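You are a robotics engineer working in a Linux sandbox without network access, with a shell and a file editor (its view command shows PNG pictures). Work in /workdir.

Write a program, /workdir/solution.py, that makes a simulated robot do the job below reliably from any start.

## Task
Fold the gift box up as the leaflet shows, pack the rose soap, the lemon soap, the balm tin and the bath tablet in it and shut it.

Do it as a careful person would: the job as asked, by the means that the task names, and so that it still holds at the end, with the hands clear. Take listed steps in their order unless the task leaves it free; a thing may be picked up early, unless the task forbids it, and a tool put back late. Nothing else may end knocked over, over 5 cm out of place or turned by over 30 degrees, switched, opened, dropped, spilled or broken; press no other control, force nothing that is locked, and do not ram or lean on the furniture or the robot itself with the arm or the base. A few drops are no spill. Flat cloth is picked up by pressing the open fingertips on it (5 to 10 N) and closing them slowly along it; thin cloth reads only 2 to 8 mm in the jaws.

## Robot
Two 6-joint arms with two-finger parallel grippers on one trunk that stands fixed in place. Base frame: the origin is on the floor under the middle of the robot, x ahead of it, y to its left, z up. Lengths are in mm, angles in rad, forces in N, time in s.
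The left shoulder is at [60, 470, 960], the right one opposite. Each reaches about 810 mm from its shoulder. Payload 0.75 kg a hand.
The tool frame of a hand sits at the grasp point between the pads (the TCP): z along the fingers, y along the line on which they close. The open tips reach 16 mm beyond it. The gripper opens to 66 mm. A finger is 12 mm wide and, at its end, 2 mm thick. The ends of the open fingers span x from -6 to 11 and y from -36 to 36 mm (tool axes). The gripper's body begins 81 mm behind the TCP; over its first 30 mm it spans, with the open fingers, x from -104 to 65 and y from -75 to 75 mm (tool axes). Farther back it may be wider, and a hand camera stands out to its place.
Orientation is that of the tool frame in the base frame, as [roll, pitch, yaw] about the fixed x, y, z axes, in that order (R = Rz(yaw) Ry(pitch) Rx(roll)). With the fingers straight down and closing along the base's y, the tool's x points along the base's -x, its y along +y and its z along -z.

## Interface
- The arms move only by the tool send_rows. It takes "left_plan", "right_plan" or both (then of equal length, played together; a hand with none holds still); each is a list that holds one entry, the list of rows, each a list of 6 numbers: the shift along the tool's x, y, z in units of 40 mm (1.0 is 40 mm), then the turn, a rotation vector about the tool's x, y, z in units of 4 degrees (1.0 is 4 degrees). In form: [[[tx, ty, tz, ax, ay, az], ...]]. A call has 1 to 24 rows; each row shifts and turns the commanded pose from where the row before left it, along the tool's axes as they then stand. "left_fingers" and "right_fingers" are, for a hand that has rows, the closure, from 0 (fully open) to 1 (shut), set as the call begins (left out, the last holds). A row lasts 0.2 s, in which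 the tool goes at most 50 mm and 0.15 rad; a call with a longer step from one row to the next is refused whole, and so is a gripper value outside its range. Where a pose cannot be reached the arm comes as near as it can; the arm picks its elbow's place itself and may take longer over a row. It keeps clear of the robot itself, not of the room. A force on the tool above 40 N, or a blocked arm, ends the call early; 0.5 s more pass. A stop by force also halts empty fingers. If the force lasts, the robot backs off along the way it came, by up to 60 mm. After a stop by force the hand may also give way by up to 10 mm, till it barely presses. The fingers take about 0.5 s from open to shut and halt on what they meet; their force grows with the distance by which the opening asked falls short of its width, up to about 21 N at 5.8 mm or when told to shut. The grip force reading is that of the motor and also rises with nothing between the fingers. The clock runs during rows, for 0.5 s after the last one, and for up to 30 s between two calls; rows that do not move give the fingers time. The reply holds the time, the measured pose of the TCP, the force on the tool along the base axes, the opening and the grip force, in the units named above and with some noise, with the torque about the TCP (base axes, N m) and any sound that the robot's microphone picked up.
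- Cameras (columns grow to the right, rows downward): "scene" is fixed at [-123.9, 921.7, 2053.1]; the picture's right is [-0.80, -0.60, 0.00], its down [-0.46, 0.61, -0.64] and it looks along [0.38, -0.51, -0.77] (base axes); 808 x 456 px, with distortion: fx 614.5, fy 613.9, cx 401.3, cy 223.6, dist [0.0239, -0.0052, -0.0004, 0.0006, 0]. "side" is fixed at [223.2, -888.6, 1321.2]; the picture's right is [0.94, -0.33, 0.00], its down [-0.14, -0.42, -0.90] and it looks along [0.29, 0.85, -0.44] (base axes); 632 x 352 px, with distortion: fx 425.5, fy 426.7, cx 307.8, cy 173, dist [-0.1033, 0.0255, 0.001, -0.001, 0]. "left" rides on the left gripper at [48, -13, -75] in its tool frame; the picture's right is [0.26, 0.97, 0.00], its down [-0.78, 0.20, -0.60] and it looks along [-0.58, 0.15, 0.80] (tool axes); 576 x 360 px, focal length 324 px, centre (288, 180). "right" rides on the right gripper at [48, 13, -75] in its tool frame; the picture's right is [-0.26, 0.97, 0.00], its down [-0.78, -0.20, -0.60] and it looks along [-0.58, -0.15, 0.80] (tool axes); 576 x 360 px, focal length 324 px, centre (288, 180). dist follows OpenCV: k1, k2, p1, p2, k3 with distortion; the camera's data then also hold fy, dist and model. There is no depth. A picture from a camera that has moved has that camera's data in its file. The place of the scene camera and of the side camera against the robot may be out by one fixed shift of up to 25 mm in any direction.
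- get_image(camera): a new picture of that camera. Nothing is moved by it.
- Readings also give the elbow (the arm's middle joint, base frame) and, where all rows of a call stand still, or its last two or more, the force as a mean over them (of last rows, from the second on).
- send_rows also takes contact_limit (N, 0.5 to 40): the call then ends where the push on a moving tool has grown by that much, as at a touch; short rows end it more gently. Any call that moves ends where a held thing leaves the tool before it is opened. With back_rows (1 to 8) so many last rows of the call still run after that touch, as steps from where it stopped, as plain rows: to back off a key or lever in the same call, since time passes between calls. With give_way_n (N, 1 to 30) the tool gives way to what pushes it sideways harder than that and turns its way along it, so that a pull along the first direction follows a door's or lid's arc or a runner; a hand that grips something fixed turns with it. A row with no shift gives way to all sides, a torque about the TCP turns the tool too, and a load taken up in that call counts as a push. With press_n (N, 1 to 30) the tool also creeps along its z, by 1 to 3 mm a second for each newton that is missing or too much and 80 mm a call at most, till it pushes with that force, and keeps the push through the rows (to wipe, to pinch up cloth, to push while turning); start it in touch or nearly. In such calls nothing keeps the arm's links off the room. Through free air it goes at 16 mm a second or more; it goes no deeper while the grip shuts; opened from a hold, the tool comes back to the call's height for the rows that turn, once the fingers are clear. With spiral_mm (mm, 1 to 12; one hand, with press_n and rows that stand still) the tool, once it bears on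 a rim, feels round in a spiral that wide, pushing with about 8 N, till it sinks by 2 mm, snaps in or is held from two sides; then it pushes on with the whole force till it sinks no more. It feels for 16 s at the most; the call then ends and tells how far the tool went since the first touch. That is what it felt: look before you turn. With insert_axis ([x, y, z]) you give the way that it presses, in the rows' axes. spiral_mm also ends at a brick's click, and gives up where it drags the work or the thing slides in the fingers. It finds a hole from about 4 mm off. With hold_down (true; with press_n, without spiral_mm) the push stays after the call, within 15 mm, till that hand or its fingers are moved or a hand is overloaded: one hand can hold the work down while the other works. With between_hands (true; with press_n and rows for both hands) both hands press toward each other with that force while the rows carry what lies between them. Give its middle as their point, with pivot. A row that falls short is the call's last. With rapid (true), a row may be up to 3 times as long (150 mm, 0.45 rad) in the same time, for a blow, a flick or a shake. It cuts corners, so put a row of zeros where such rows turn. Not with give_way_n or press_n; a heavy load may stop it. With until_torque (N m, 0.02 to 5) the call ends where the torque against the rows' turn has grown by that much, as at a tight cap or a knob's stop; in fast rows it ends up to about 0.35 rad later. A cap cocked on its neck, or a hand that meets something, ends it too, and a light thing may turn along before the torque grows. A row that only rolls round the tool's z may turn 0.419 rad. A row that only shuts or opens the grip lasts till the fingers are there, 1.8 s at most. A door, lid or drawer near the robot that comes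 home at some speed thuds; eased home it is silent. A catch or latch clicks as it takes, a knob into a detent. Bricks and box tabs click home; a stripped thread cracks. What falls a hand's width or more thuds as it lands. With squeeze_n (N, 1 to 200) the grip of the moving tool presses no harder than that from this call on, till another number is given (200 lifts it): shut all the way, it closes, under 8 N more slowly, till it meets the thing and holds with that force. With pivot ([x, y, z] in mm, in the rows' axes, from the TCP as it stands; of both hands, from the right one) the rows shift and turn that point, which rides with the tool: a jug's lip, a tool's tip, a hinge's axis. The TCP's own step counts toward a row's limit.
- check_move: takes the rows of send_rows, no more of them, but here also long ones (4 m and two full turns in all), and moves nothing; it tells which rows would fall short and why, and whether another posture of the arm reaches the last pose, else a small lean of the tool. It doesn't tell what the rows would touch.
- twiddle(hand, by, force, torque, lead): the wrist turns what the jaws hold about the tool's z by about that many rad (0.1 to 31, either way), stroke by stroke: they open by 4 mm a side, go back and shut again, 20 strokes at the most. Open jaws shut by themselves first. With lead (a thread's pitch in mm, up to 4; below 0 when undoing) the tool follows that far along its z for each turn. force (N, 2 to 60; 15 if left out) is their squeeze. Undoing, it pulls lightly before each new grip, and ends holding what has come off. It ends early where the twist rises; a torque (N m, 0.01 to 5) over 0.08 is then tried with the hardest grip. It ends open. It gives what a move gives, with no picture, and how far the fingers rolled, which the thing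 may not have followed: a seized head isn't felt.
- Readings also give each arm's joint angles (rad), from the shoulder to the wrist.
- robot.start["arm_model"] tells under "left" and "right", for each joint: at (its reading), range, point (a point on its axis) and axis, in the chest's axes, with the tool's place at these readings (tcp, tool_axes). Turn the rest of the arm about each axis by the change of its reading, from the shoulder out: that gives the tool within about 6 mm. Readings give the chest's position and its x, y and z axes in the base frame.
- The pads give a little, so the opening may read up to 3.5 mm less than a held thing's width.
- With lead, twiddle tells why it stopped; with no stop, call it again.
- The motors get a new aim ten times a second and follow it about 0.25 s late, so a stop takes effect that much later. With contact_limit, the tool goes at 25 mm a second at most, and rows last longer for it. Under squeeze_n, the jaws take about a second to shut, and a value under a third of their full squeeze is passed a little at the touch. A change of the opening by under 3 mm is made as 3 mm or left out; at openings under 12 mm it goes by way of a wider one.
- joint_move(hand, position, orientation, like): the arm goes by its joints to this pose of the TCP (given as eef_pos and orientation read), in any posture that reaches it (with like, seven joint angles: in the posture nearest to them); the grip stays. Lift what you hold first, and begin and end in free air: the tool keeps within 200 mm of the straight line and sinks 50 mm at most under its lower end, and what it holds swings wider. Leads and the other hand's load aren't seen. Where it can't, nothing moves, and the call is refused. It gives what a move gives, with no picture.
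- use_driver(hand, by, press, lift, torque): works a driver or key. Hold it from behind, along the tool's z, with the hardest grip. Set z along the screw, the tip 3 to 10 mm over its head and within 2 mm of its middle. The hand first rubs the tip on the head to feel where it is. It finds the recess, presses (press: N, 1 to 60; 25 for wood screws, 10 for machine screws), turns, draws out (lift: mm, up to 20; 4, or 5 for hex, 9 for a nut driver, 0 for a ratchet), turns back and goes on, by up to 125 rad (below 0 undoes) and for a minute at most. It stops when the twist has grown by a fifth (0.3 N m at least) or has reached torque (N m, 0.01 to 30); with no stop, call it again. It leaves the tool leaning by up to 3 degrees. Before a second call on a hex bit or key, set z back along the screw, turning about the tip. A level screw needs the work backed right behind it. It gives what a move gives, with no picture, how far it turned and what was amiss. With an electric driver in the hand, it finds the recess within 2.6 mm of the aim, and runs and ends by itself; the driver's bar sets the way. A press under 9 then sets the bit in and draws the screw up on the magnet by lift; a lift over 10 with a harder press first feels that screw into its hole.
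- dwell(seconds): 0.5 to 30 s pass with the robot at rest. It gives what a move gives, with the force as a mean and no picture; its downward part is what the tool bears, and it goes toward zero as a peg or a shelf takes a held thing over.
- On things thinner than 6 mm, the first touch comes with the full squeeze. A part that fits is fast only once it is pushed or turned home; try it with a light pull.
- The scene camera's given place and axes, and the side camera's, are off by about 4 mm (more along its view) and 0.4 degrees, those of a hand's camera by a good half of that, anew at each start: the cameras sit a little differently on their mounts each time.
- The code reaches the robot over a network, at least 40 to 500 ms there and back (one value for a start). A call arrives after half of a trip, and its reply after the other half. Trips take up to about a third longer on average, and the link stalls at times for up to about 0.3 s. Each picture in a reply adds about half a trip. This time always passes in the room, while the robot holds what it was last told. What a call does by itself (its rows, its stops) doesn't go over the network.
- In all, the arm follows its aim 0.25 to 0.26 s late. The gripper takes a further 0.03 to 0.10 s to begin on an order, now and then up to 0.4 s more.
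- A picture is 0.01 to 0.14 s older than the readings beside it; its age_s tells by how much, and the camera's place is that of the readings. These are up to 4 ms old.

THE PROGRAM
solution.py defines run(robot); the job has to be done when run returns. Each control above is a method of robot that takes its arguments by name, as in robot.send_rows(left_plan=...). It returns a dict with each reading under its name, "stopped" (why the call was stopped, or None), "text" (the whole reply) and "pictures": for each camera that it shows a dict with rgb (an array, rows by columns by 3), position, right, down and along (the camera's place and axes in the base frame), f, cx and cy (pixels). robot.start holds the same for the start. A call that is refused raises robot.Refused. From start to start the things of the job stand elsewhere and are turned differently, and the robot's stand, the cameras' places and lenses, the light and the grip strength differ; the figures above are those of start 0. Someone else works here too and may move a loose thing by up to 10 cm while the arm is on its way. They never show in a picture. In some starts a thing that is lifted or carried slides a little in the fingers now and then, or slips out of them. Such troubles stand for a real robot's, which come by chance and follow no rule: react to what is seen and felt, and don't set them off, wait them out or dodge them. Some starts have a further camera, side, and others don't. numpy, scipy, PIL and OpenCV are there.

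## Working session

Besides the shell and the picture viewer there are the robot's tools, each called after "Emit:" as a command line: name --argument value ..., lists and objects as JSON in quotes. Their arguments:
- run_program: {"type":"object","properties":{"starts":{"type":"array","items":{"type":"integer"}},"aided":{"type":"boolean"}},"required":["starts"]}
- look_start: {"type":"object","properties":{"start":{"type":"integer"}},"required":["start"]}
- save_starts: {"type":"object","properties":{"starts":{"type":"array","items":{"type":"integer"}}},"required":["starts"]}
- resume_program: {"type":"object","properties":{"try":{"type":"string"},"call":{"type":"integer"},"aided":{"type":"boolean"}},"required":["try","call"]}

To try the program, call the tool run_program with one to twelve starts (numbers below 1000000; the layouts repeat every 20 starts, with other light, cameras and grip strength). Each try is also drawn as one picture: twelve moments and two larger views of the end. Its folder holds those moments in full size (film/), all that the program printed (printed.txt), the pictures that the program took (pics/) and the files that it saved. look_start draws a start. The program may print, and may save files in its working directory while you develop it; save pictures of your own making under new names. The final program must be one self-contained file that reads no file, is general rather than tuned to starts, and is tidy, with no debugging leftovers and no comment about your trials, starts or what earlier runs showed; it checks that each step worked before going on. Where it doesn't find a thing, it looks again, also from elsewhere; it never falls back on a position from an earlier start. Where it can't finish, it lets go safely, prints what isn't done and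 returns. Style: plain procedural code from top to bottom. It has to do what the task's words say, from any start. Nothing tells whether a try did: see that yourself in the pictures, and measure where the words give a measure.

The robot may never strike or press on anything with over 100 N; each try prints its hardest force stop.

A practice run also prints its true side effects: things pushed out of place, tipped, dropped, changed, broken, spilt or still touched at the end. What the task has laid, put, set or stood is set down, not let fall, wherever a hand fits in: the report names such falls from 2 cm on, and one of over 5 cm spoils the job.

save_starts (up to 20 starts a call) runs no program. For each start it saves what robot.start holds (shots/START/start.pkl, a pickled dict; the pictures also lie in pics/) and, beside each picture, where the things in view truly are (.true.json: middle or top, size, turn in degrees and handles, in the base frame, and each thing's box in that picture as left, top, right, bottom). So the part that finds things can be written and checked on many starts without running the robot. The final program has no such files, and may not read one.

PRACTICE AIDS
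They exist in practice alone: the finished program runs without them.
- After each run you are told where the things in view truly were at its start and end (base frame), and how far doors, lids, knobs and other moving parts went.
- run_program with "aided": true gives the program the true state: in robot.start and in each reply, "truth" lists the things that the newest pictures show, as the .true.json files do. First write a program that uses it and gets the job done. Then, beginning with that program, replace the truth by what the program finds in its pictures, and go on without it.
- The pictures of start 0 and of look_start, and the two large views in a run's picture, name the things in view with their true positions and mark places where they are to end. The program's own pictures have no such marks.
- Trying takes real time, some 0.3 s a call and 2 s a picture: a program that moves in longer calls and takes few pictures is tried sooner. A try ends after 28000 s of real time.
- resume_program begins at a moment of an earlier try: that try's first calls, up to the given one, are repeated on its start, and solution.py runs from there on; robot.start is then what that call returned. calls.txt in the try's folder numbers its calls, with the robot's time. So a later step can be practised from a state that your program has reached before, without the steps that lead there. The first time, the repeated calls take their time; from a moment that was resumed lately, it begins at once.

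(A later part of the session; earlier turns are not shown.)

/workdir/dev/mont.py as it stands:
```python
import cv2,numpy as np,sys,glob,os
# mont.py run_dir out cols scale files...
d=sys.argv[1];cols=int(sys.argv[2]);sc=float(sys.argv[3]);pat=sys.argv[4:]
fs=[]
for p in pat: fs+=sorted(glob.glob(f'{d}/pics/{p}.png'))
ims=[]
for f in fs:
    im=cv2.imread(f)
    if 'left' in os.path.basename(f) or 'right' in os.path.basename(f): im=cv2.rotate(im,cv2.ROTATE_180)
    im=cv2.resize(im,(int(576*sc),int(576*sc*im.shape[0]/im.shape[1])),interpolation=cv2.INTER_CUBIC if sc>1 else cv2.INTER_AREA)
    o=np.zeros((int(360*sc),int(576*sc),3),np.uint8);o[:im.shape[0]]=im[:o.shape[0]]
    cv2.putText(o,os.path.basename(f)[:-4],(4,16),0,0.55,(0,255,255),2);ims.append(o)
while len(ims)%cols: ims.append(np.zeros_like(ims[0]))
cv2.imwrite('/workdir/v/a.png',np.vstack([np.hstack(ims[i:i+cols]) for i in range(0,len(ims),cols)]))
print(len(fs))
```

```bash
cd /workdir && ls && ls dev && cat dev/kin.py dev/lib3.py
```

```text
dev
pics
runs
shots
solution.py
start0
v
base0.py
base1.py
cal12.pkl
cal5.pkl
fr.py
kin.py
lib2.py
lib3.py
mk.sh
mont.py
o.sh
ops2.py
ops3.py
ops3_old.py
orth2.py
ortho.py
outline.py
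t1.py
t2.py
t3.py
t4.py
vfit.py
vis.py
import numpy as np,pickle
from scipy.spatial.transform import Rotation as Rot
IDX=[0,1,3,4,5,6]
class Arm:
    def __init__(s,start,h):
        m=start['arm_model'][h];c=np.array(start['chest position'])
        s.at=np.array(m['at'])[IDX];s.pt=np.array(m['point'])[IDX]+c;s.ax=np.array(m['axis'])[IDX];s.ax/=np.linalg.norm(s.ax,axis=1)[:,None]
        s.rng=np.array(m['range'])[IDX];s.tcp=np.array(m['tcp'])+c;s.R=Rot.from_matrix(np.array(m['tool_axes']).T).as_matrix()
    def fk(s,q):
        R=np.eye(3);t=np.zeros(3);P=[];A=[]
        for i in range(6):
            p=R@s.pt[i]+t;a=R@s.ax[i];P.append(p);A.append(a)
            Q=Rot.from_rotvec(a*(q[i]-s.at[i])).as_matrix();R=Q@R;t=Q@(t-p)+p
        p=R@s.tcp+t;P=np.array(P);A=np.array(A)
        return p,R@s.R,np.vstack([np.cross(A,p-P).T,A.T]),P
    def ik(s,p,R,q):
        q=np.array(q,float);W=np.array([1,1,1,200,200,200.])
        for i in range(60):
            pc,Rc,J,_=s.fk(q);e=W*np.r_[p-pc,Rot.from_matrix(R@Rc.T).as_rotvec()]
            if np.linalg.norm(e)<0.01:break
            J=W[:,None]*J;d=np.linalg.solve(J.T@J+4*np.eye(6),J.T@e);q=np.clip(q+d*min(1,0.3/np.abs(d).max()),s.rng[:,0],s.rng[:,1])
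        return q,np.linalg.norm(e)
import numpy as np, cv2, pickle
from scipy.spatial.transform import Rotation as Rot
np.set_printoptions(precision=1,suppress=True,linewidth=200)
_f=open('out.txt','w');_p=print
def print(*a): _p(*a,file=_f,flush=True)
DOWN=np.diag([-1.,1,-1])
def E(axis,deg): return Rot.from_euler(axis,deg,degrees=True).as_matrix()
def aim(az,tilt,roll=0): return E('z',az)@E('y',-tilt)@DOWN@E('z',roll)
def pose(r,h): return np.array(r[h+'_eef_pos'],float),Rot.from_euler('xyz',r[h+'_orientation']).as_matrix()
G={'n':0,'say':True};LOG=[]
OFF={'right':np.array([16.4,-3,4.2,-36.5,-7.7,7.2])/1e3,'left':np.array([-22.3,8.1,-4.5,49.6,27.7,-36.4])/1e3}
K=np.array([56,245,160,48,80,32.])
def grav(a,q):
    p,R,J,P=a.fk(q);A=J[3:].T
    pts=[(P[1]+P[2])/2,(P[2]+P[4])/2,P[4]+R[:,2]*110-R[:,0]*15];m=[0.9,0.8,0.85];first=[1,2,5]
    return np.array([sum(mm*9.81e-3*np.cross(c-P[j],[0,0,-1])@A[j] for c,mm,f in zip(pts,m,first) if f>=j) for j in range(6)])
def lag(h,q,d):
    g=grav(G['A'][h],q)
    if h=='right': lo=[-9,-17.2+1.2*g[1],-7,7.5,3.2,-7];hi=[2.1,-14+4.4*g[1],5.5,12.2,7.3,3.5]
    else: lo=[-5.4,-38+4.7*g[1],-11.6,-10.8,5.3,-3.7];hi=[3.9,-34+7.6*g[1],-1,-3.8,10.3,6.8]
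    lo=np.array(lo);hi=np.array(hi)
    return ((lo+hi)/2-d*(hi-lo)/2)/1e3
def qmeas(h):
    r=G['r'];return G['A'][h].ik(*pose(r,h),np.array(r[h+'_joint angles'])[IDX])[0]
def true(h): return G['A'][h].fk(qmeas(h)+OFF[h])[:2]
def reset(h): G[h].update(cmd=pose(G['r'],h),want=true(h),q=qmeas(h)+OFF[h],d=np.zeros(6),F=np.zeros(3))
def init(robot,ck=None):
    G['robot']=robot;G['r']=robot.start
    st=robot.start if 'arm_model' in robot.start else pickle.loads(START)
    G['A']={h:Arm(st,h) for h in OFF}
    for h in OFF: G[h]=dict(open=66.);reset(h)
    if CK: G.update(pickle.loads(CK))
def checkpoint(name):
    print('== checkpoint',name,'call',G['n']);pickle.dump({k:G[k] for k in ('left','right','box','ang','n')},open(f'ck_{name}.pkl','wb'))
def plan(h,pts,step,ang,finger,w):
    s=G[h];a=G['A'][h];p,R=s['want'];w0=s['open'];p=p+R@[0,finger*w0/2,16];q=s['q'];F=s['F'];d=s['d'].copy();cp,cR=s['cmd'];rows=[];states=[]
    for pt in pts:
        p2=np.array(pt[0],float);R2=R if len(pt)<2 or pt[1] is None else pt[1];F2=np.zeros(3) if len(pt)<3 else np.array(pt[2],float)
        rv=Rot.from_matrix(R.T@R2).as_rotvec()
        n=int(max(1,np.ceil(np.linalg.norm(p2-p)/step),np.ceil(np.linalg.norm(rv)/ang),np.ceil(np.linalg.norm(F2-F)/6)))
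        for i in range(1,n+1):
            w0=w0+np.clip(w-w0,-22,22);off=np.array([0,finger*w0/2,16.])
            Ri=R@Rot.from_rotvec(rv*i/n).as_matrix();pi=p+(p2-p)*i/n-Ri@off;Fi=F+(F2-F)*i/n
            q2,e=a.ik(pi,Ri,q)
            if e>1 and i==n: print('IK miss',h,loc(p2),round(e,1),q2*57.3)
            d=np.clip(d+(q2-q)/0.002,-1,1);q=q2
            tau=a.fk(q)[2].T@np.r_[Fi,np.cross(Ri@off,Fi)]/1e3
            np_,nR=a.fk(q-OFF[h]-lag(h,q,d)+tau/K)[:2]
            tv=Rot.from_matrix(cR.T@nR).as_rotvec();m=int(max(np.linalg.norm(np_-cp)/48,np.linalg.norm(tv)/0.145))+1;dp=(np_-cp)/m
            for j in range(m):
                rows.append([float(v) for v in np.r_[cR.T@dp/40,tv/m/np.radians(4)]]);cp,cR=cp+dp,cR@Rot.from_rotvec(tv/m).as_matrix()
                states.append(dict(cmd=(cp,cR),want=(pi,Ri),q=q,d=d.copy(),F=Fi,open=w))
        p,R,F=p2,R2,F2
    return rows,states
def tip(h,finger=0):
    p,R=true(h);return p+R@[0,finger*G['r'][h+'_opening']/2,16]
def move(paths,w={},step=25,ang=0.1,still=0,say=None,**k):
    """paths: {hand:(pts,finger)}; w: openings"""
    P={}
    for h in w: k[h+'_fingers']=float(1-w[h]/66)
    for h,(pts,finger) in paths.items(): P[h]=plan(h,pts,step,ang,finger,w.get(h,G[h]['open']))
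    n=max(len(v[0]) for v in P.values())+still
    for i in range(0,n,24):
        m=min(24,n-i);G['n']+=1
        r=G['r']=G['robot'].send_rows(**{h+'_plan':[(P[h][0]+[[0]*6]*n)[i:i+m]] for h in P},**k)
        bad=r['stopped'] or 'out of reach' in r['text']
        for h in P:
            G[h].update(P[h][1][min(i+m,len(P[h][1]))-1])
            if bad: reset(h)
            else: LOG.append(('j',h,G[h]['cmd'],{k:v for k,v in r.items() if k.startswith(h)}))
        extra=[l for l in r['text'].split('\n') if ':' not in l or 'reach' in l or 'sound' in l or 'hear' in l]
        if bad or extra: print('!!',r['stopped'],extra)
        if bad:break
    st=state()
    if say or say is None and G['say']:
        s=''
        for h in P:
            t=tip(h,paths[h][1]);w=np.array(paths[h][0][-1][0],float)
            s+=f"{h[0]} {loc(w).round().astype(int)} e{(t-w).round().astype(int)} F{np.array(r[h+'_wrist_force']).round().astype(int)} o{r[h+'_opening']:.0f} "
        print(s,st)
    return r
def go(h,p,R=None,F=(0,0,0),finger=0,w=None,**k):
    return move({h:([(p,R,F)],finger)},w={} if w is None else {h:w},**k)
def look(c):
    G['n']+=1;q=G['robot'].get_image(camera=c)
    LOG.append(('pic',c,q['pictures'][c],q.get('truth'),{k:v for k,v in G['r'].items() if k!='pictures'}))
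    G['r']=dict(G['r'],truth=q.get('truth'));state()
    return q
def state():
    s='';G.setdefault('ang',{})
    for x in G['r'].get('truth') or []:
        if x['name']=='gift box': s=f"| {x['centre'][0]:.0f},{x['centre'][1]:.0f} y{(x['yaw'])%360-180:.0f} "+(f"t{x['tilt']} " if x['tilt'] else '')+s
        elif x['name'].startswith('gift box') and 'now' in x:
            n=''.join(w[0] for w in x['name'][9:].split())
            if abs(x['now']-G['ang'].get(n,0))>1.5: G['ang'][n]=x['now'];s+=f"{n}={x['now']:.0f} "
    G['pend']=s
    return s
def angles(): print('   ',' '.join(f'{k}={v:.0f}' for k,v in sorted(G['ang'].items())))
def sync():
    for x in G['r']['truth']:
        if x['name']=='gift box': G['box']=(np.array(x['centre'][:2]+[838.]),E('z',x['yaw']-180))
def B(x,y,z): return G['box'][0]+G['box'][1]@np.array([x,y,z],float)
def BV(x,y,z): return G['box'][1]@np.array([x,y,z],float)
def loc(p): return G['box'][1].T@(p-G['box'][0])
def BR(az,tilt,roll=0): return G['box'][1]@aim(az,tilt,roll)
def save(): pickle.dump(LOG,open('log.pkl','wb'))
def dn(P): return (0,0,-P)
```

```bash
cd /workdir && cat dev/ops3.py && cat dev/mk.sh dev/o.sh && cat dev/ops3_old.py
```

```text
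class Cr:
    """crease frame: u inward, v along, z up from the counter"""
    def __init__(s,x,y,az,roll,L,name): s.x,s.y,s.az,s.roll,s.L,s.name=x,y,az,roll,L,name;s.fa=-1 if roll<0 else 1
    def P(s,u,z,v=0):
        a=np.radians(s.az);return B(s.x+u*np.cos(a)-v*np.sin(a),s.y+u*np.sin(a)+v*np.cos(a),z)
    def R(s,t): return BR(s.az,t,s.roll)
    def ang(s): return G['ang'].get(s.name,0)
def opened(h): G[h]['open']=G['r'][h+'_opening'];return G[h]['open']
def drag(h,dx,dy,at=(0,0),R=None,P=14):
    R=BR(0,0,-90) if R is None else R;d=np.array([dx,dy,0.]);u=d/np.linalg.norm(d)*0.3*P+dn(P)
    go(h,B(*at,70),R,w=66,say=False)
    move({h:([(B(*at,8),R),(B(*at,3),R,dn(P)),(B(*at,3),R,u),(B(*at,3)+d,R,u),(B(*at,3)+d,R),(B(*at,70)+d,R)],0)},step=10);look(h);sync()
NEAR=Cr(-76.5,0,0,-90,43,'rs');FAR=Cr(76.5,0,180,90,43,'ls')
def anchor(h,x,y,az,tilt=42,P=16,roll=0,w=0):
    R=BR(az,tilt,roll)
    go(h,B(x,y,90),R,w=w,say=False)
    move({h:([(B(x,y,10),R),(B(x,y,3),R,dn(P))],0)},step=15)

FRONT=Cr(0,81.5,-90,-90,90,'fw');INNER=Cr(0,128,-90,-90,43.5,'iw')
def other(h): return 'left' if h=='right' else 'right'
def held(h):
    p,R=G[h]['want'];return p+R@[0,0,16],R
def leanR(c,tilt,lean,yaw=10):
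    R=G['box'][1]@E('x',lean)@aim(c.az,tilt,c.roll);u=c.P(1,0)-c.P(0,0)
    return R@E('z',-yaw*np.sign(R[2,0])*np.sign(R[:,1]@u)) if lean else R
def catch(h,c,v=0,tilt=6,lean=0,N=14,M=0.2,steps=(12,24,40,65),w=50,P=3,PA=20,R=None):
    fb=-c.fa;u=c.P(1,0)-c.P(0,0);R=leanR(c,tilt,lean) if R is None else R;th=0;o=other(h);pa,Ra=held(o)
    go(h,c.P(-c.L-8,60,v),R,finger=fb,w=w,say=False)
    move({h:([(c.P(-c.L-8,6,v),R),(c.P(-c.L-8,0,v),R,dn(12))],fb)},step=12,say=False)
    z0=loc(tip(h,fb))[2]
    move({h:([(c.P(-c.L-8,z0,v),R,dn(P)),(c.P(-c.L+2,z0,v),R,u*P+dn(P))],fb)},step=3,say=False)
    move({h:([(c.P(-c.L,z0,v),R,u*N+dn(P))],fb),o:([(pa,Ra,dn(PA)-u*N*0.5)],0)},step=4,still=1)
    du=(tip(h,fb)-c.P(-c.L,0))@u;print('z0 %.1f du %.1f'%(z0,du))
    def pt(t,on=1,out=0):
        a=np.radians(t);e=np.array([-np.cos(a),np.sin(a)]);n=np.array([np.sin(a),np.cos(a)])
        p=(c.L+out)*e+[du,z0]
        f=on*(n*M*min(1,t/17)/c.L*1e3-e*N*np.interp(t,(25,65),(1,0.7)))
        return c.P(p[0],p[1],v),R,u*f[0]+[0,0,f[1]-P*max(0,1-t/10)]
    for t in steps: move({h:([pt(a) for a in np.linspace(th,t,7)[1:]],fb),o:([(pa,Ra,dn(PA)-0.5*u*(pt(t)[2]@u))],0)},step=6);th=t
    move({h:([pt(th,0.3,0),pt(th-15,0,6),pt(th-35,0,14)],fb),o:([(pa,Ra,dn(PA))],0)},step=6)
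    return du,z0,R
def sweep(h,c,v,du,z0,R,th=35,rb=30,steps=(90,130,145,155,163),Mend=0.7):
    fb=-c.fa;u=c.P(1,0)-c.P(0,0)
    def pt(t,on=1):
        a=np.radians(t);e=np.array([-np.cos(a),np.sin(a)]);n=np.array([np.sin(a),np.cos(a)])
        p=(c.L*e-[0,c.L-rb] if t<90 else rb*e)+[du,1.5+z0]-1.5*n
        f=on*n*np.interp(t,(130,163),(0.13,Mend))/(c.L if t<90 else rb)*1e3
        return c.P(p[0],p[1],v),R,u*f[0]+[0,0,f[1]]
    go(h,c.P(-c.L-6+du,z0+10,v),R,finger=fb,step=12,say=False)
    for t in steps: move({h:([pt(a) for a in np.linspace(th,t,4)[1:]],fb)},step=6,say=t>140);th=t
    move({h:([pt(a,k) for a,k in ((150,.3),(130,.5),(110,.2),(90,0),(70,0))]+[(c.P(-25,75,v),R)],fb)},step=10,say=False);look(h);sync();angles()
def side(h,c,v,v2,lean,**k):
    sweep(h,c,v2,*catch(h,c,v,lean=lean),th=30,**k)
def ear(h,sx,sy,lean=22,z=18):
    R=G['box'][1]@E('x',-sy*lean)@aim(0,0,90*sy);fi=1 if R[:,1]@BV(-sx,0,0)>0 else -1
    def Q(a,b,dz=0): return B(sx*(76.5-a),sy*(78.3+b),z+dz),R
    go(h,*Q(-52,30,55),finger=fi,w=0,say=False)
    move({h:([Q(-52,14)],fi)},step=15,say=False)
    move({h:([Q(-25,28),Q(0,35),Q(20,32),Q(30,20)],fi)},step=10,say=False)
    move({h:([Q(32,10),Q(32,0),Q(32,-12)],fi)},w={h:45},step=6)
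    move({h:([Q(2,-16)],-fi)},step=6)
    move({h:([Q(2,-28)],-fi)},w={h:28},step=4)
    move({h:([Q(2,-32)],-fi)},w={h:10},step=4,still=1)
    move({h:([Q(2,-28)],-fi)},w={h:28},step=4,say=False)
    move({h:([Q(2,-16)],-fi)},w={h:45},step=4)
    move({h:([Q(-10,-10),Q(-10,12),Q(-10,30,55)],-fi)},step=10,say=False);look(h);sync();angles()
# usage: mk.sh [checkpoint.pkl] < body
cd /workdir; python3 - "$1" > /tmp/ck.py <<'P'
import pickle,sys
st=pickle.load(open('shots/5/start.pkl','rb'))
print('START=',pickle.dumps({k:st[k] for k in ('arm_model','chest position')}))
print('CK=',open(sys.argv[1],'rb').read() if sys.argv[1] else b'')
P
cat /tmp/ck.py dev/kin.py dev/lib3.py dev/ops3.py - > solution.py
d=$(ls -d /workdir/runs/* | tail -1); echo $d; cat $d/out.txt; cd /workdir; python3 dev/mont.py $d ${1:-3} ${2:-0.85} $(cd $d/pics; ls *.png | sort | tail -${3:-3} | sed 's/.png//')
class Cr:
    """crease frame: u inward, v along, z up from the counter"""
    def __init__(s,x,y,az,roll,L,name): s.x,s.y,s.az,s.roll,s.L,s.name=x,y,az,roll,L,name;s.fa=-1 if roll<0 else 1
    def P(s,u,z,v=0):
        a=np.radians(s.az);return B(s.x+u*np.cos(a)-v*np.sin(a),s.y+u*np.sin(a)+v*np.cos(a),z)
    def R(s,t): return BR(s.az,t,s.roll)
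    def ang(s): return G['ang'].get(s.name,0)
def opened(h): G[h]['open']=G['r'][h+'_opening'];return G[h]['open']
def pinch(h,c,roll=45,sq=14,P=18):
    th=np.radians(c.ang());d=min(20,60-c.L*np.cos(th)) if th<0.2 else 10
    R=c.R(3);fa=c.fa
    go(h,c.P(d,60),R,finger=fa,w=66,say=False,squeeze_n=200)
    move({h:([(c.P(d,8),R),(c.P(d,3),R,dn(P))],fa)},step=12)
    go(h,c.P(d,3),R,dn(P),finger=fa,still=3,squeeze_n=sq,**{h+'_fingers':1})
    if opened(h)<12: return close(h,c,roll,P)
    go(h,c.P(d-2,3),c.R(-18),dn(P),finger=fa,ang=0.05);opened(h)
    if th>0.1:
        go(h,c.P(2,3),c.R(-roll),dn(P),finger=fa,ang=0.07)
        if opened(h)<14: return close(h,c,roll,P)
    go(h,c.P(2 if th>0.1 else d-2,3),c.R(-10),dn(3),finger=fa,say=False);opened(h)
    go(h,c.P(8 if th>0.1 else d,5),finger=fa,w=66,still=2,say=False)
    go(h,c.P(15,60),R,finger=fa,say=False);look(h);sync();angles()
def close(h,c,roll,P):
    go(h,c.P(4,3),c.R(-roll),dn(P),ang=0.07)
    go(h,c.P(0,4),c.R(10),say=False)
    go(h,c.P(-5,10),w=46,still=2,say=False)
    go(h,c.P(-12,70),c.R(0),say=False);look(h);sync();angles()
def overbend(h,c,d=38,P=14,ws=(25,18,12),rho=48):
    fa=c.fa;R=c.R(2)
    go(h,c.P(d,65),R,finger=fa,w=66,say=False,squeeze_n=200)
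    move({h:([(c.P(d,8),R),(c.P(d,3),R,dn(P))],fa)},step=12)
    for t,w in ((0,44),(-20,36),(-38,29)):
        go(h,c.P(d,3),c.R(t),dn(P),finger=fa,w=w,still=1,ang=0.06)
    for i,w in enumerate(ws):
        go(h,c.P(d,3),c.R(-rho),dn(P+3*i),finger=fa,w=w,still=2,ang=0.07)
    go(h,c.P(d,3),c.R(-30),dn(8),finger=fa,w=40,still=2,say=False,ang=0.06)
    go(h,c.P(d,4),c.R(0),finger=fa,w=66,still=2,say=False)
    go(h,c.P(d-8,65),R,finger=fa,say=False);look(h);sync();angles()
def side(h,c):
    for i in range(5):
        pinch(h,c,sq=14 if c.ang()<25 else 21)
        if c.ang()>52:break
    overbend(h,c)
def drag(h,dx,dy,at=(0,0),R=None,P=14):
    R=BR(0,0,-90) if R is None else R;d=np.array([dx,dy,0.]);u=d/np.linalg.norm(d)*0.3*P+dn(P)
    go(h,B(*at,70),R,w=66,say=False)
    move({h:([(B(*at,8),R),(B(*at,3),R,dn(P)),(B(*at,3),R,u),(B(*at,3)+d,R,u),(B(*at,3)+d,R),(B(*at,70)+d,R)],0)},step=10);look(h);sync()
NEAR=Cr(-76.5,0,0,-90,43,'rs');FAR=Cr(76.5,0,180,90,43,'ls')
def prelift(h,c,d=18,P=12,t0=2.5,sq=12,roll=22):
    R=c.R(t0);fa=c.fa
    go(h,c.P(d,50),R,finger=fa,w=66,say=False,squeeze_n=200)
    move({h:([(c.P(d,8),R),(c.P(d,3),R,dn(P))],fa)},step=12,say=False)
    go(h,c.P(d,3),R,dn(P),finger=fa,still=3,squeeze_n=sq,**{h+'_fingers':1});opened(h)
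    go(h,c.P(d-2,3),c.R(-roll),dn(P),finger=fa,ang=0.1);opened(h)
    go(h,c.P(d-2,3),c.R(-roll),dn(P),finger=fa,w=66,still=1,say=False,squeeze_n=200)
    go(h,c.P(d,50),R,finger=fa,say=False);look(h);sync();angles()
def anchor(h,x,y,az,tilt=42,P=16,roll=0,w=0):
    R=BR(az,tilt,roll)
    go(h,B(x,y,90),R,w=w,say=False)
    move({h:([(B(x,y,10),R),(B(x,y,3),R,dn(P))],0)},step=15)
def sweep(h,c,v,lean,top=160,M=lambda t:0.17+0.2*max(0,t-145)/15,N=5,rb=33,steps=(30,50,70,90,110,130,145,160)):
    """outer finger's pad carries the flap over"""
    fb=-c.fa;R=E('x',0)@G['box'][1]@E('x',lean)@aim(c.az,4,c.roll);th=c.ang();u=c.P(1,0)-c.P(0,0)
    def pt(t,on=1):
        a=np.radians(t);e=np.array([-np.cos(a),np.sin(a)]);n=np.array([np.sin(a),np.cos(a)])
        p=(c.L*e+[0,1.5]-[0,c.L-rb] if t<90 else rb*e+[0,1.5])-1.5*n
        f=on*(n*M(t)/(c.L if t<90 else rb)*1e3-e*N*max(0,1-t/70))
        return c.P(p[0],max(p[1],1.5),v),R,u*f[0]+[0,0,f[1]]
    go(h,c.P(-c.L-6,60,v),R,finger=fb,w=45,say=False)
    go(h,c.P(-c.L-6,1.5,v),R,finger=fb,step=12)
    p,_,f=pt(th);go(h,p,R,u*6,finger=fb,step=4)
    for t in steps:
        if t>th+5: move({h:([pt(a) for a in np.linspace(th,t,4)[1:]],fb)},step=6);th=t
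    move({h:([pt(a,k) for a,k in ((140,.6),(120,.3),(100,0),(70,0))]+[(c.P(-25,70,v),R)],fb)},step=10,say=False);look(h);sync();angles()

def ear(h,sx,sy,name,top=140,r=36,tilt=28,steps=(0,45,90,120,140)):
    H=np.array([sx*76.5,sy*78.3,14]);e1=np.array([0,sy,0.]);e2=np.array([-sx,0,0.]);R=BR(-90*sy,tilt,0)
    def pt(t,on=1,rr=r):
        a=np.radians(t);d=np.cos(a)*e1+np.sin(a)*e2;n=-np.sin(a)*e1+np.cos(a)*e2
        return B(*(H+rr*d-6*n)),R,BV(*n)*1.2*on
    t0=G['ang'].get(name,0)-25;p=pt(t0,0)[0]
    go(h,p+[0,0,60],R,w=0,say=False);go(h,p,R,step=15)
    for t in steps:
        if t>t0: move({h:([pt(a) for a in np.linspace(t0,t,4)[1:]],0)},step=8);t0=t
    p=pt(60,0,r+4)[0]
    move({h:([pt(110,0),pt(85,0),(p,R),(p+[0,0,60],R)],0)},step=12,say=False);look(h);sync();angles()
FRONT=Cr(0,81.5,-90,-90,90,'fw')

def other(h): return 'left' if h=='right' else 'right'
def held(h):
    p,R=G[h]['want'];return p+R@[0,0,16],R

INNER=Cr(0,128,-90,-90,43.5,'iw')
def catch(h,c,v=0,tilt=10,lean=0,N=8,M=0.15,steps=(15,30,45,60,70),w=45,P=3,PA=16):
    fb=-c.fa;u=c.P(1,0)-c.P(0,0);R=Rot.from_rotvec(u*np.radians(lean)).as_matrix()@c.R(tilt);th=0;o=other(h);pa,Ra=held(o)
    go(h,c.P(-c.L-8,50,v),R,finger=fb,w=w,say=False)
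    move({h:([(c.P(-c.L-8,6,v),R),(c.P(-c.L-8,0,v),R,dn(12))],fb)},step=12)
    z0=loc(tip(h,fb))[2]
    move({h:([(c.P(-c.L-8,z0,v),R,dn(P)),(c.P(-c.L+2,z0,v),R,u*P+dn(P))],fb)},step=3,still=1)
    move({h:([(c.P(-c.L,z0,v),R,u*N+dn(P))],fb),o:([(pa,Ra,dn(PA)-u*N*0.4)],0)},step=4,still=1)
    du=(tip(h,fb)-c.P(-c.L,0))@u;print('z0',z0,'du',du)
    def pt(t,on=1,out=0):
        a=np.radians(t);e=np.array([-np.cos(a),np.sin(a)]);n=np.array([np.sin(a),np.cos(a)])
        p=(c.L+out)*e+[du,z0]
        f=on*(n*M*min(1,t/20)/c.L*1e3-e*N)
        return c.P(p[0],p[1],v),R,u*f[0]+[0,0,f[1]]
    for t in steps: move({h:([pt(a) for a in np.linspace(th,t,4)[1:]],fb),o:([(pa,Ra,dn(PA)-0.4*u*(pt(t)[2]@u))],0)},step=6);th=t
    move({h:([pt(th,0.3,0),pt(th-10,0,8),pt(th-15,0,25)],fb),o:([(pa,Ra,dn(PA))],0)},step=6);look(h);sync();angles()

def front(h,v=0,z0=-3):
    c=FRONT
    def Q(y,z,t,f=(0,0)): return B(v,y,z+z0),c.R(t),BV(0,*f)
    go(h,*Q(190,50,35),finger=-1,w=0,say=False)
    go(h,*Q(182,5,35),finger=-1,step=12)
    for q in ((160,5,35,(-2,1)),(140,5,35,(-4,1)),(125,6,35,(-5,2)),(118,15,35,(-5,3)),(108,25,35,(-4,2)),(96,32,35,(-4,1)),(83,36,35,(-6,0))): go(h,*Q(*q),finger=-1,step=6)
    look('side');checkpoint('fb')
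    go(h,*Q(82,50,25,(-6,0)),finger=-1,step=6,w=45)
    for q in ((72,64,25,(-6,0)),(62,65,20,(-5,-3)),(53,58,15,(-3,-5)),(50,47,10,(0,-6))): go(h,*Q(*q),finger=-1,step=6)
    look('side');checkpoint('fc')
```

View /workdir/start0/pics/000_scene.png

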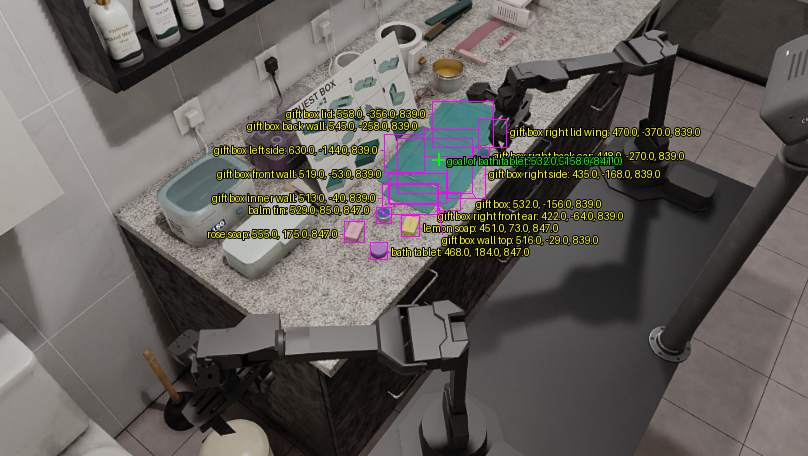

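```bash
cd /workdir && cat dev/vis.py dev/vfit.py && cat runs/038*/out.txt && tail -5 runs/038*/solution.py && ls runs
```

```text
import numpy as np, cv2
from scipy.spatial.transform import Rotation as Rot

TABLE = 838.0
HALF = 1.5


def mirrored(points):
    return points + [(-x, y) for x, y in reversed(points)]


def blank_panels():
    """Each panel of the flat blank: name -> (parent, point on its crease, crease axis, outline)."""
    panels = {
        'base': (None, None, None, mirrored([(76.5, -81.5), (76.5, 81.5)])),
        'front': ('base', (0, 81.5), (1, 0), mirrored([(76.5, 81.5), (76.5, 124.6)])),
        'top': ('front', (0, 124.6), (1, 0), mirrored([(73.5, 124.6), (73.5, 131.2)])),
        'inner': ('top', (0, 131.2), (1, 0), mirrored([(73.5, 131.2), (70.5, 171.5), (60, 171.5), (58, 174.3),
                                                      (27, 174.3), (25, 171.5)])),
        'back': ('base', (0, -81.5), (-1, 0), mirrored([(76.5, -124.7), (76.5, -81.5)])),
        'lid': ('back', (0, -124.7), (-1, 0), mirrored([(72, -278), (72, -124.7)])),
        'flap': ('lid', (0, -278), (-1, 0), mirrored([(55, -312), (66, -278)])),
    }
    for tag, s in (('far', 1), ('near', -1)):
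        def side(points):
            return [(s * x, y) for x, y in points][::s]
        panels[tag] = ('base', (s * 76.5, 0), (0, -s), side([(76.5, -78.3), (119.5, -78.3), (119.5, 78.3), (76.5, 78.3)]))
        panels[tag + '_fore'] = (tag, (0, 78.3), (1, 0), side([(79.5, 78.3), (118, 78.3), (118, 115), (106.5, 133.5), (79.5, 133.5)]))
        panels[tag + '_aft'] = (tag, (0, -78.3), (-1, 0), side([(79.5, -129), (106.5, -129), (118, -110), (118, -78.3), (79.5, -78.3)]))
        panels[tag + '_wing'] = ('lid', (s * 72, 0), (0, -s), side([(72, -271), (106.5, -258), (106.5, -170), (99, -154), (90.5, -141),
                                                                  (82, -134), (72, -131)]))
    return panels


PANELS = blank_panels()
NAMES = list(PANELS)
SLOTS = [[(s * 24, 72.5), (s * 24, 77.5), (s * 61, 77.5), (s * 61, 72.5)][::s] for s in (1, -1)]


def label_map():
    labels = np.full((2200, 1200), -1, np.int16)
    for i, poly in [(i, PANELS[n][3]) for i, n in enumerate(NAMES)] + [(-1, s) for s in SLOTS]:
        cv2.fillPoly(labels, [np.round((np.array(poly) + (150, 340)) * 64).astype(np.int32)], i, shift=4)
    return labels


LABELS = label_map()


def label_at(x, y):
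    return LABELS[np.clip(np.round((y + 340) * 4), 0, 2199).astype(int), np.clip(np.round((x + 150) * 4), 0, 1199).astype(int)]


def cut_edges():
    """Samples along the cut edges: panel index, flat point, outward normal."""
    out = []
    for i, poly in [(i, PANELS[n][3]) for i, n in enumerate(NAMES)] + [(0, s) for s in SLOTS]:
        for a, b in zip(np.array(poly, float), np.roll(np.array(poly, float), -1, 0)):
            length = np.linalg.norm(b - a)
            n = np.array([b[1] - a[1], a[0] - b[0]]) / length
            count = int(round((length - 2) / 3))
            for k in range(count):
                p = a + (b - a) * (1 + (length - 2) * (k + 0.5) / count) / length
                if label_at(*(p + n)) < 0:
                    out.append([i, *p, *n])
    out = np.array(out)
    return out[:, 0].astype(int), np.c_[out[:, 1:3], 0 * out[:, 0]], np.c_[out[:, 3:5], 0 * out[:, 0]]


EDGE_PANEL, EDGE_POINT, EDGE_NORMAL = cut_edges()


def rot(v):
    return cv2.Rodrigues(np.array(v, float))[0]


def frames(R, t, angles):
    """Rotation and shift that take each panel from the flat blank to its place."""
    out = {'base': (R, t)}
    for name, (parent, point, axis, _) in PANELS.items():
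        if parent:
            Rp, tp = out[parent]
            Q = rot(np.radians(angles.get(name, 0)) * np.array([*axis, 0]))
            c = np.array([*point, 0])
            out[name] = (Rp @ Q, tp + Rp @ (c - Q @ c))
    return np.array([out[n][0] for n in NAMES]), np.array([out[n][1] for n in NAMES])


def project(cam, P):
    d = P - cam['position']
    z = np.maximum(d @ cam['along'], 1)
    x, y = d @ cam['right'] / z, d @ cam['down'] / z
    if 'dist' in cam:
        k1, k2, p1, p2, k3 = cam['dist']
        r = np.minimum(x * x + y * y, 1.5)
        s = 1 + k1 * r + k2 * r * r + k3 * r ** 3
        x, y = x * s + 2 * p1 * x * y + p2 * (r + 2 * x * x), y * s + p1 * (r + 2 * y * y) + 2 * p2 * x * y
    return np.stack([cam['f'] * x + cam['cx'] - 0.5, cam.get('fy', cam['f']) * y + cam['cy'] - 0.5], -1)


def first_hit(Rs, ts, eye, P):
    """Where the rays from eye through P first meet card, as a share of the way to P (inf if nowhere)."""
    best = np.full(len(P), np.inf)
    for i in range(len(NAMES)):
        o, d = (eye - ts[i]) @ Rs[i], (P - eye) @ Rs[i]
        k = (np.sign(o[2]) * HALF - o[2]) / np.where(np.abs(d[:, 2]) < 1e-9, 1e-9, d[:, 2])
        hit = (k > 0) & (label_at(o[0] + k * d[:, 0], o[1] + k * d[:, 1]) == i)
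        best = np.where(hit, np.minimum(best, k), best)
    return best


def teal_maps(rgb):
    """How much teal each pixel holds, and its brightness."""
    f = cv2.GaussianBlur(rgb.astype(np.float32), (0, 0), 0.7)
    r, g, b = f[..., 0], f[..., 1], f[..., 2]
    return (g + b) / 2 - r - 1.5 * np.maximum(np.abs(g - b) - 0.15 * g, 0), g


def sample(image, uv):
    return cv2.remap(image, uv[..., 0].astype(np.float32), uv[..., 1].astype(np.float32), cv2.INTER_LINEAR, borderMode=cv2.BORDER_REPLICATE)


def seen_edges(cam, Rs, ts):
    """The outline samples that should show in a picture: panel, flat point, pixel, outward pixel normal, and whether a cut edge lies beyond."""
    R, t, eye = Rs[EDGE_PANEL], ts[EDGE_PANEL], cam['position']
    mid = np.einsum('nij,nj->ni', R, EDGE_POINT) + t
    out = np.einsum('nij,nj->ni', R, EDGE_NORMAL)
    view = eye - mid
    far = np.linalg.norm(view, axis=1)
    facing = np.einsum('ni,ni->n', view, R[:, :, 2]) / far
    flat = EDGE_POINT + np.outer(np.sign(facing), [0, 0, HALF])
    P = np.einsum('nij,nj->ni', R, flat) + t
    uv = project(cam, P)
    along = project(cam, P + np.cross(R[:, :, 2], out)) - uv
    normal = along[:, ::-1] * (1, -1) / (np.linalg.norm(along, axis=1)[:, None] + 1e-9)
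    gain = np.einsum('ni,ni->n', project(cam, P + out) - uv, normal)
    normal *= np.sign(gain)[:, None]
    step = np.clip(2.0 / (np.abs(gain) + 1e-6), 0, 8)[:, None]
    band = np.einsum('ni,ni->n', view, out) / far * 2 * HALF * cam['f'] / far
    h, w = cam['rgb'].shape[:2]
    ok = (np.abs(facing) > 0.12) & (uv > 5).all(1) & (uv < (w - 6, h - 6)).all(1) & ((P - eye) @ cam['along'] > 30)
    ok &= first_hit(Rs, ts, eye, P - step * out) > 1 - 1.5 / far
    behind = first_hit(Rs, ts, eye, P + step * out)
    ok &= (behind > 1 - 1.5 / far) & (np.isinf(behind) | (band > 1.5))
    return EDGE_PANEL[ok], flat[ok], uv[ok], normal[ok], band[ok] > 1.5


def edge_profiles(maps, uv, normal, cut, reach):
    """For each sample and each offset along its normal, how strongly teal ends there."""
    offsets = np.arange(-reach - 4, reach + 4.01, 0.5)
    at = uv[:, None] + offsets[None, :, None] * normal[:, None]
    teal, light = sample(maps[0], at), sample(maps[1], at)
    n = len(offsets) - 16
    inside, outside = (teal[:, 2:2 + n] + teal[:, 5:5 + n]) / 2, teal[:, 11:11 + n]
    level = (light[:, 2:2 + n] + light[:, 5:5 + n]) / 2 + 8
    drop = (teal[:, 6:6 + n] - teal[:, 10:10 + n]) / level
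    good = (inside / level > 0.2) & (outside < 0.55 * inside) & (level > 32)
    good &= cut[:, None] | (light[:, 14:14 + n] > 0.5 * level)
    return offsets[8:8 + n], np.where(good, np.clip(drop, 0, None), 0)


def match_edges(maps, uv, normal, cut, reach):
    offsets, score = edge_profiles(maps, uv, normal, cut, reach)
    k = np.argmax(score * (1 - 0.5 * (offsets / (reach + 1)) ** 2), 1)
    rows = np.arange(len(k))
    near = np.clip(k[:, None] + np.arange(-2, 3), 0, len(offsets) - 1)
    weight = score[rows[:, None], near] ** 2 + 1e-9
    return (weight * offsets[near]).sum(1) / weight.sum(1), score[rows, k] > 0.07
import sys;sys.path.insert(0,'/workdir/dev')
from vis import *
def fit_cam(cam,tcp,R0,t0,ang,free=(),reaches=(50,35,25,16,10,6,4,3,3)):
    """box fixed; solve the hand's error (shift, turn about tcp) and free angles"""
    maps=teal_maps(cam['rgb']);x=np.zeros(6+len(free));sig=np.array([8,8,8,.07,.07,.07]+[20]*len(free))
    def st(x):
        Q=rot(x[3:6]);c=dict(cam,position=tcp+x[:3]+Q@(cam['position']-tcp),right=Q@cam['right'],down=Q@cam['down'],along=Q@cam['along'])
        a=dict(ang);a.update({n:ang.get(n,0)+v for n,v in zip(free,x[6:])})
        return c,frames(R0,t0,a)
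    for reach in reaches:
        c,(Rs,ts)=st(x);pi,fl,uv,nr,cut=seen_edges(c,Rs,ts)
        if len(pi)<10:return None
        off,ok=match_edges(maps,uv,nr,cut,reach);n=len(pi)
        if ok.sum()<10:return None
        pi,fl,tg,nr=pi[ok],fl[ok],(uv+off[:,None]*nr)[ok],nr[ok]
        def res(x):
            c,(Rs,ts)=st(x);return np.einsum('ni,ni->n',project(c,np.einsum('nij,nj->ni',Rs[pi],fl)+ts[pi])-tg,nr)
        for it in range(4):
            r=res(x);J=np.array([(res(x+1e-3*sig*e)-r)/1e-3 for e in np.eye(len(x))]).T
            s=max(0.7,reach/5);w=1/(1+(r/s)**2)/(s*s)/4
            H=J.T@(w[:,None]*J)+np.eye(len(x));x=x-sig*np.linalg.solve(H,J.T@(w*r)+x/sig)
    return x,sig*np.sqrt(np.diag(np.linalg.inv(H))),(np.abs(r)<1.5).sum(),n,np.sqrt(np.mean(r[np.abs(r)<2]**2)),st(x),(pi,fl,tg,r,nr)
def draw(cam,Rs,ts,tg=None,sc=2):
    im=cv2.resize(cam['rgb'][...,::-1],None,fx=sc,fy=sc,interpolation=cv2.INTER_CUBIC)
    for u in seen_edges(cam,Rs,ts)[2]: cv2.circle(im,tuple(int(v) for v in np.round((u+.5)*sc-.5)),1,(0,0,255),-1)
    return im
l [15 -5  3] e[-1  2 -1] F[ 2 -1 26] o0  | 410,-100 y0 
r [-120  -30    3] e[ 0 -1  0] F[-16   2   5] o53 l [15 -5  3] e[ 0  2 -2] F[13 -2 25] o0  | 410,-100 y0 
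z0 3.3 du -0.5
r [-119  -30   12] e[-1 -1 -4] F[-18  -1  -3] o53 l [15 -5  3] e[ 0  2 -2] F[13 -2 25] o0  | 410,-100 y0 rs=7 
r [-116  -30   21] e[ 42 -17   7] F[-1  0 -3] o50 l [15 -5  3] e[ 0  2 -2] F[13 -2 24] o0  | 413,-100 y1 rs=0 
r [-110  -30   31] e[ 34 -17   2] F[-1  0 -2] o50 l [15 -5  3] e[ 0  2 -2] F[10  0 25] o0  | 413,-100 y1 
r [-95 -30  42] e[ 20 -15  -6] F[-3 -3  0] o50 l [15 -5  3] e[ 0  3 -1] F[ 4  2 22] o0  | 413,-100 y1 
r [-126  -30   32] e[0 0 0] F[2 2 0] o50 l [15 -5  3] e[ 0  3 -2] F[ 2  1 24] o0  | 413,-100 y1 
r [-53 -62  23] e[ 12 -15 -10] F[-3 -1  1] o50  | 413,-100 y1 
r [-50 -62  19] e[ 11 -17 -13] F[-3 -1  7] o50  | 413,-100 y1 
r [-49 -62  15] e[ 10 -17  -9] F[-5 -4 19] o50  | 413,-100 y1 
    rs=0
    checkpoint('sides')
    if G['ang'].get('ls',0)<30: return
    anchor('left',0,35,-90)
    ear('right',1,-1);ear('right',-1,-1)
    checkpoint('bears')
002_start0
003_start5
004_start5
005_start5
006_start5
007_start5
008_start12
008_start5
009_start5
010_start5
011_start5
012_start5
013_start5
014_start5
015_start5
016_start5
017_start5
018_start5
019_start5
020_start5
021_start5
022_start5
023_start5
024_start5
025_start5
026_start5
027_start5
028_start5
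029_start5
030_start5
031_start5
032_start5
033_start5
034_start5
035_start5
036_start5
037_start5
038_start5
```

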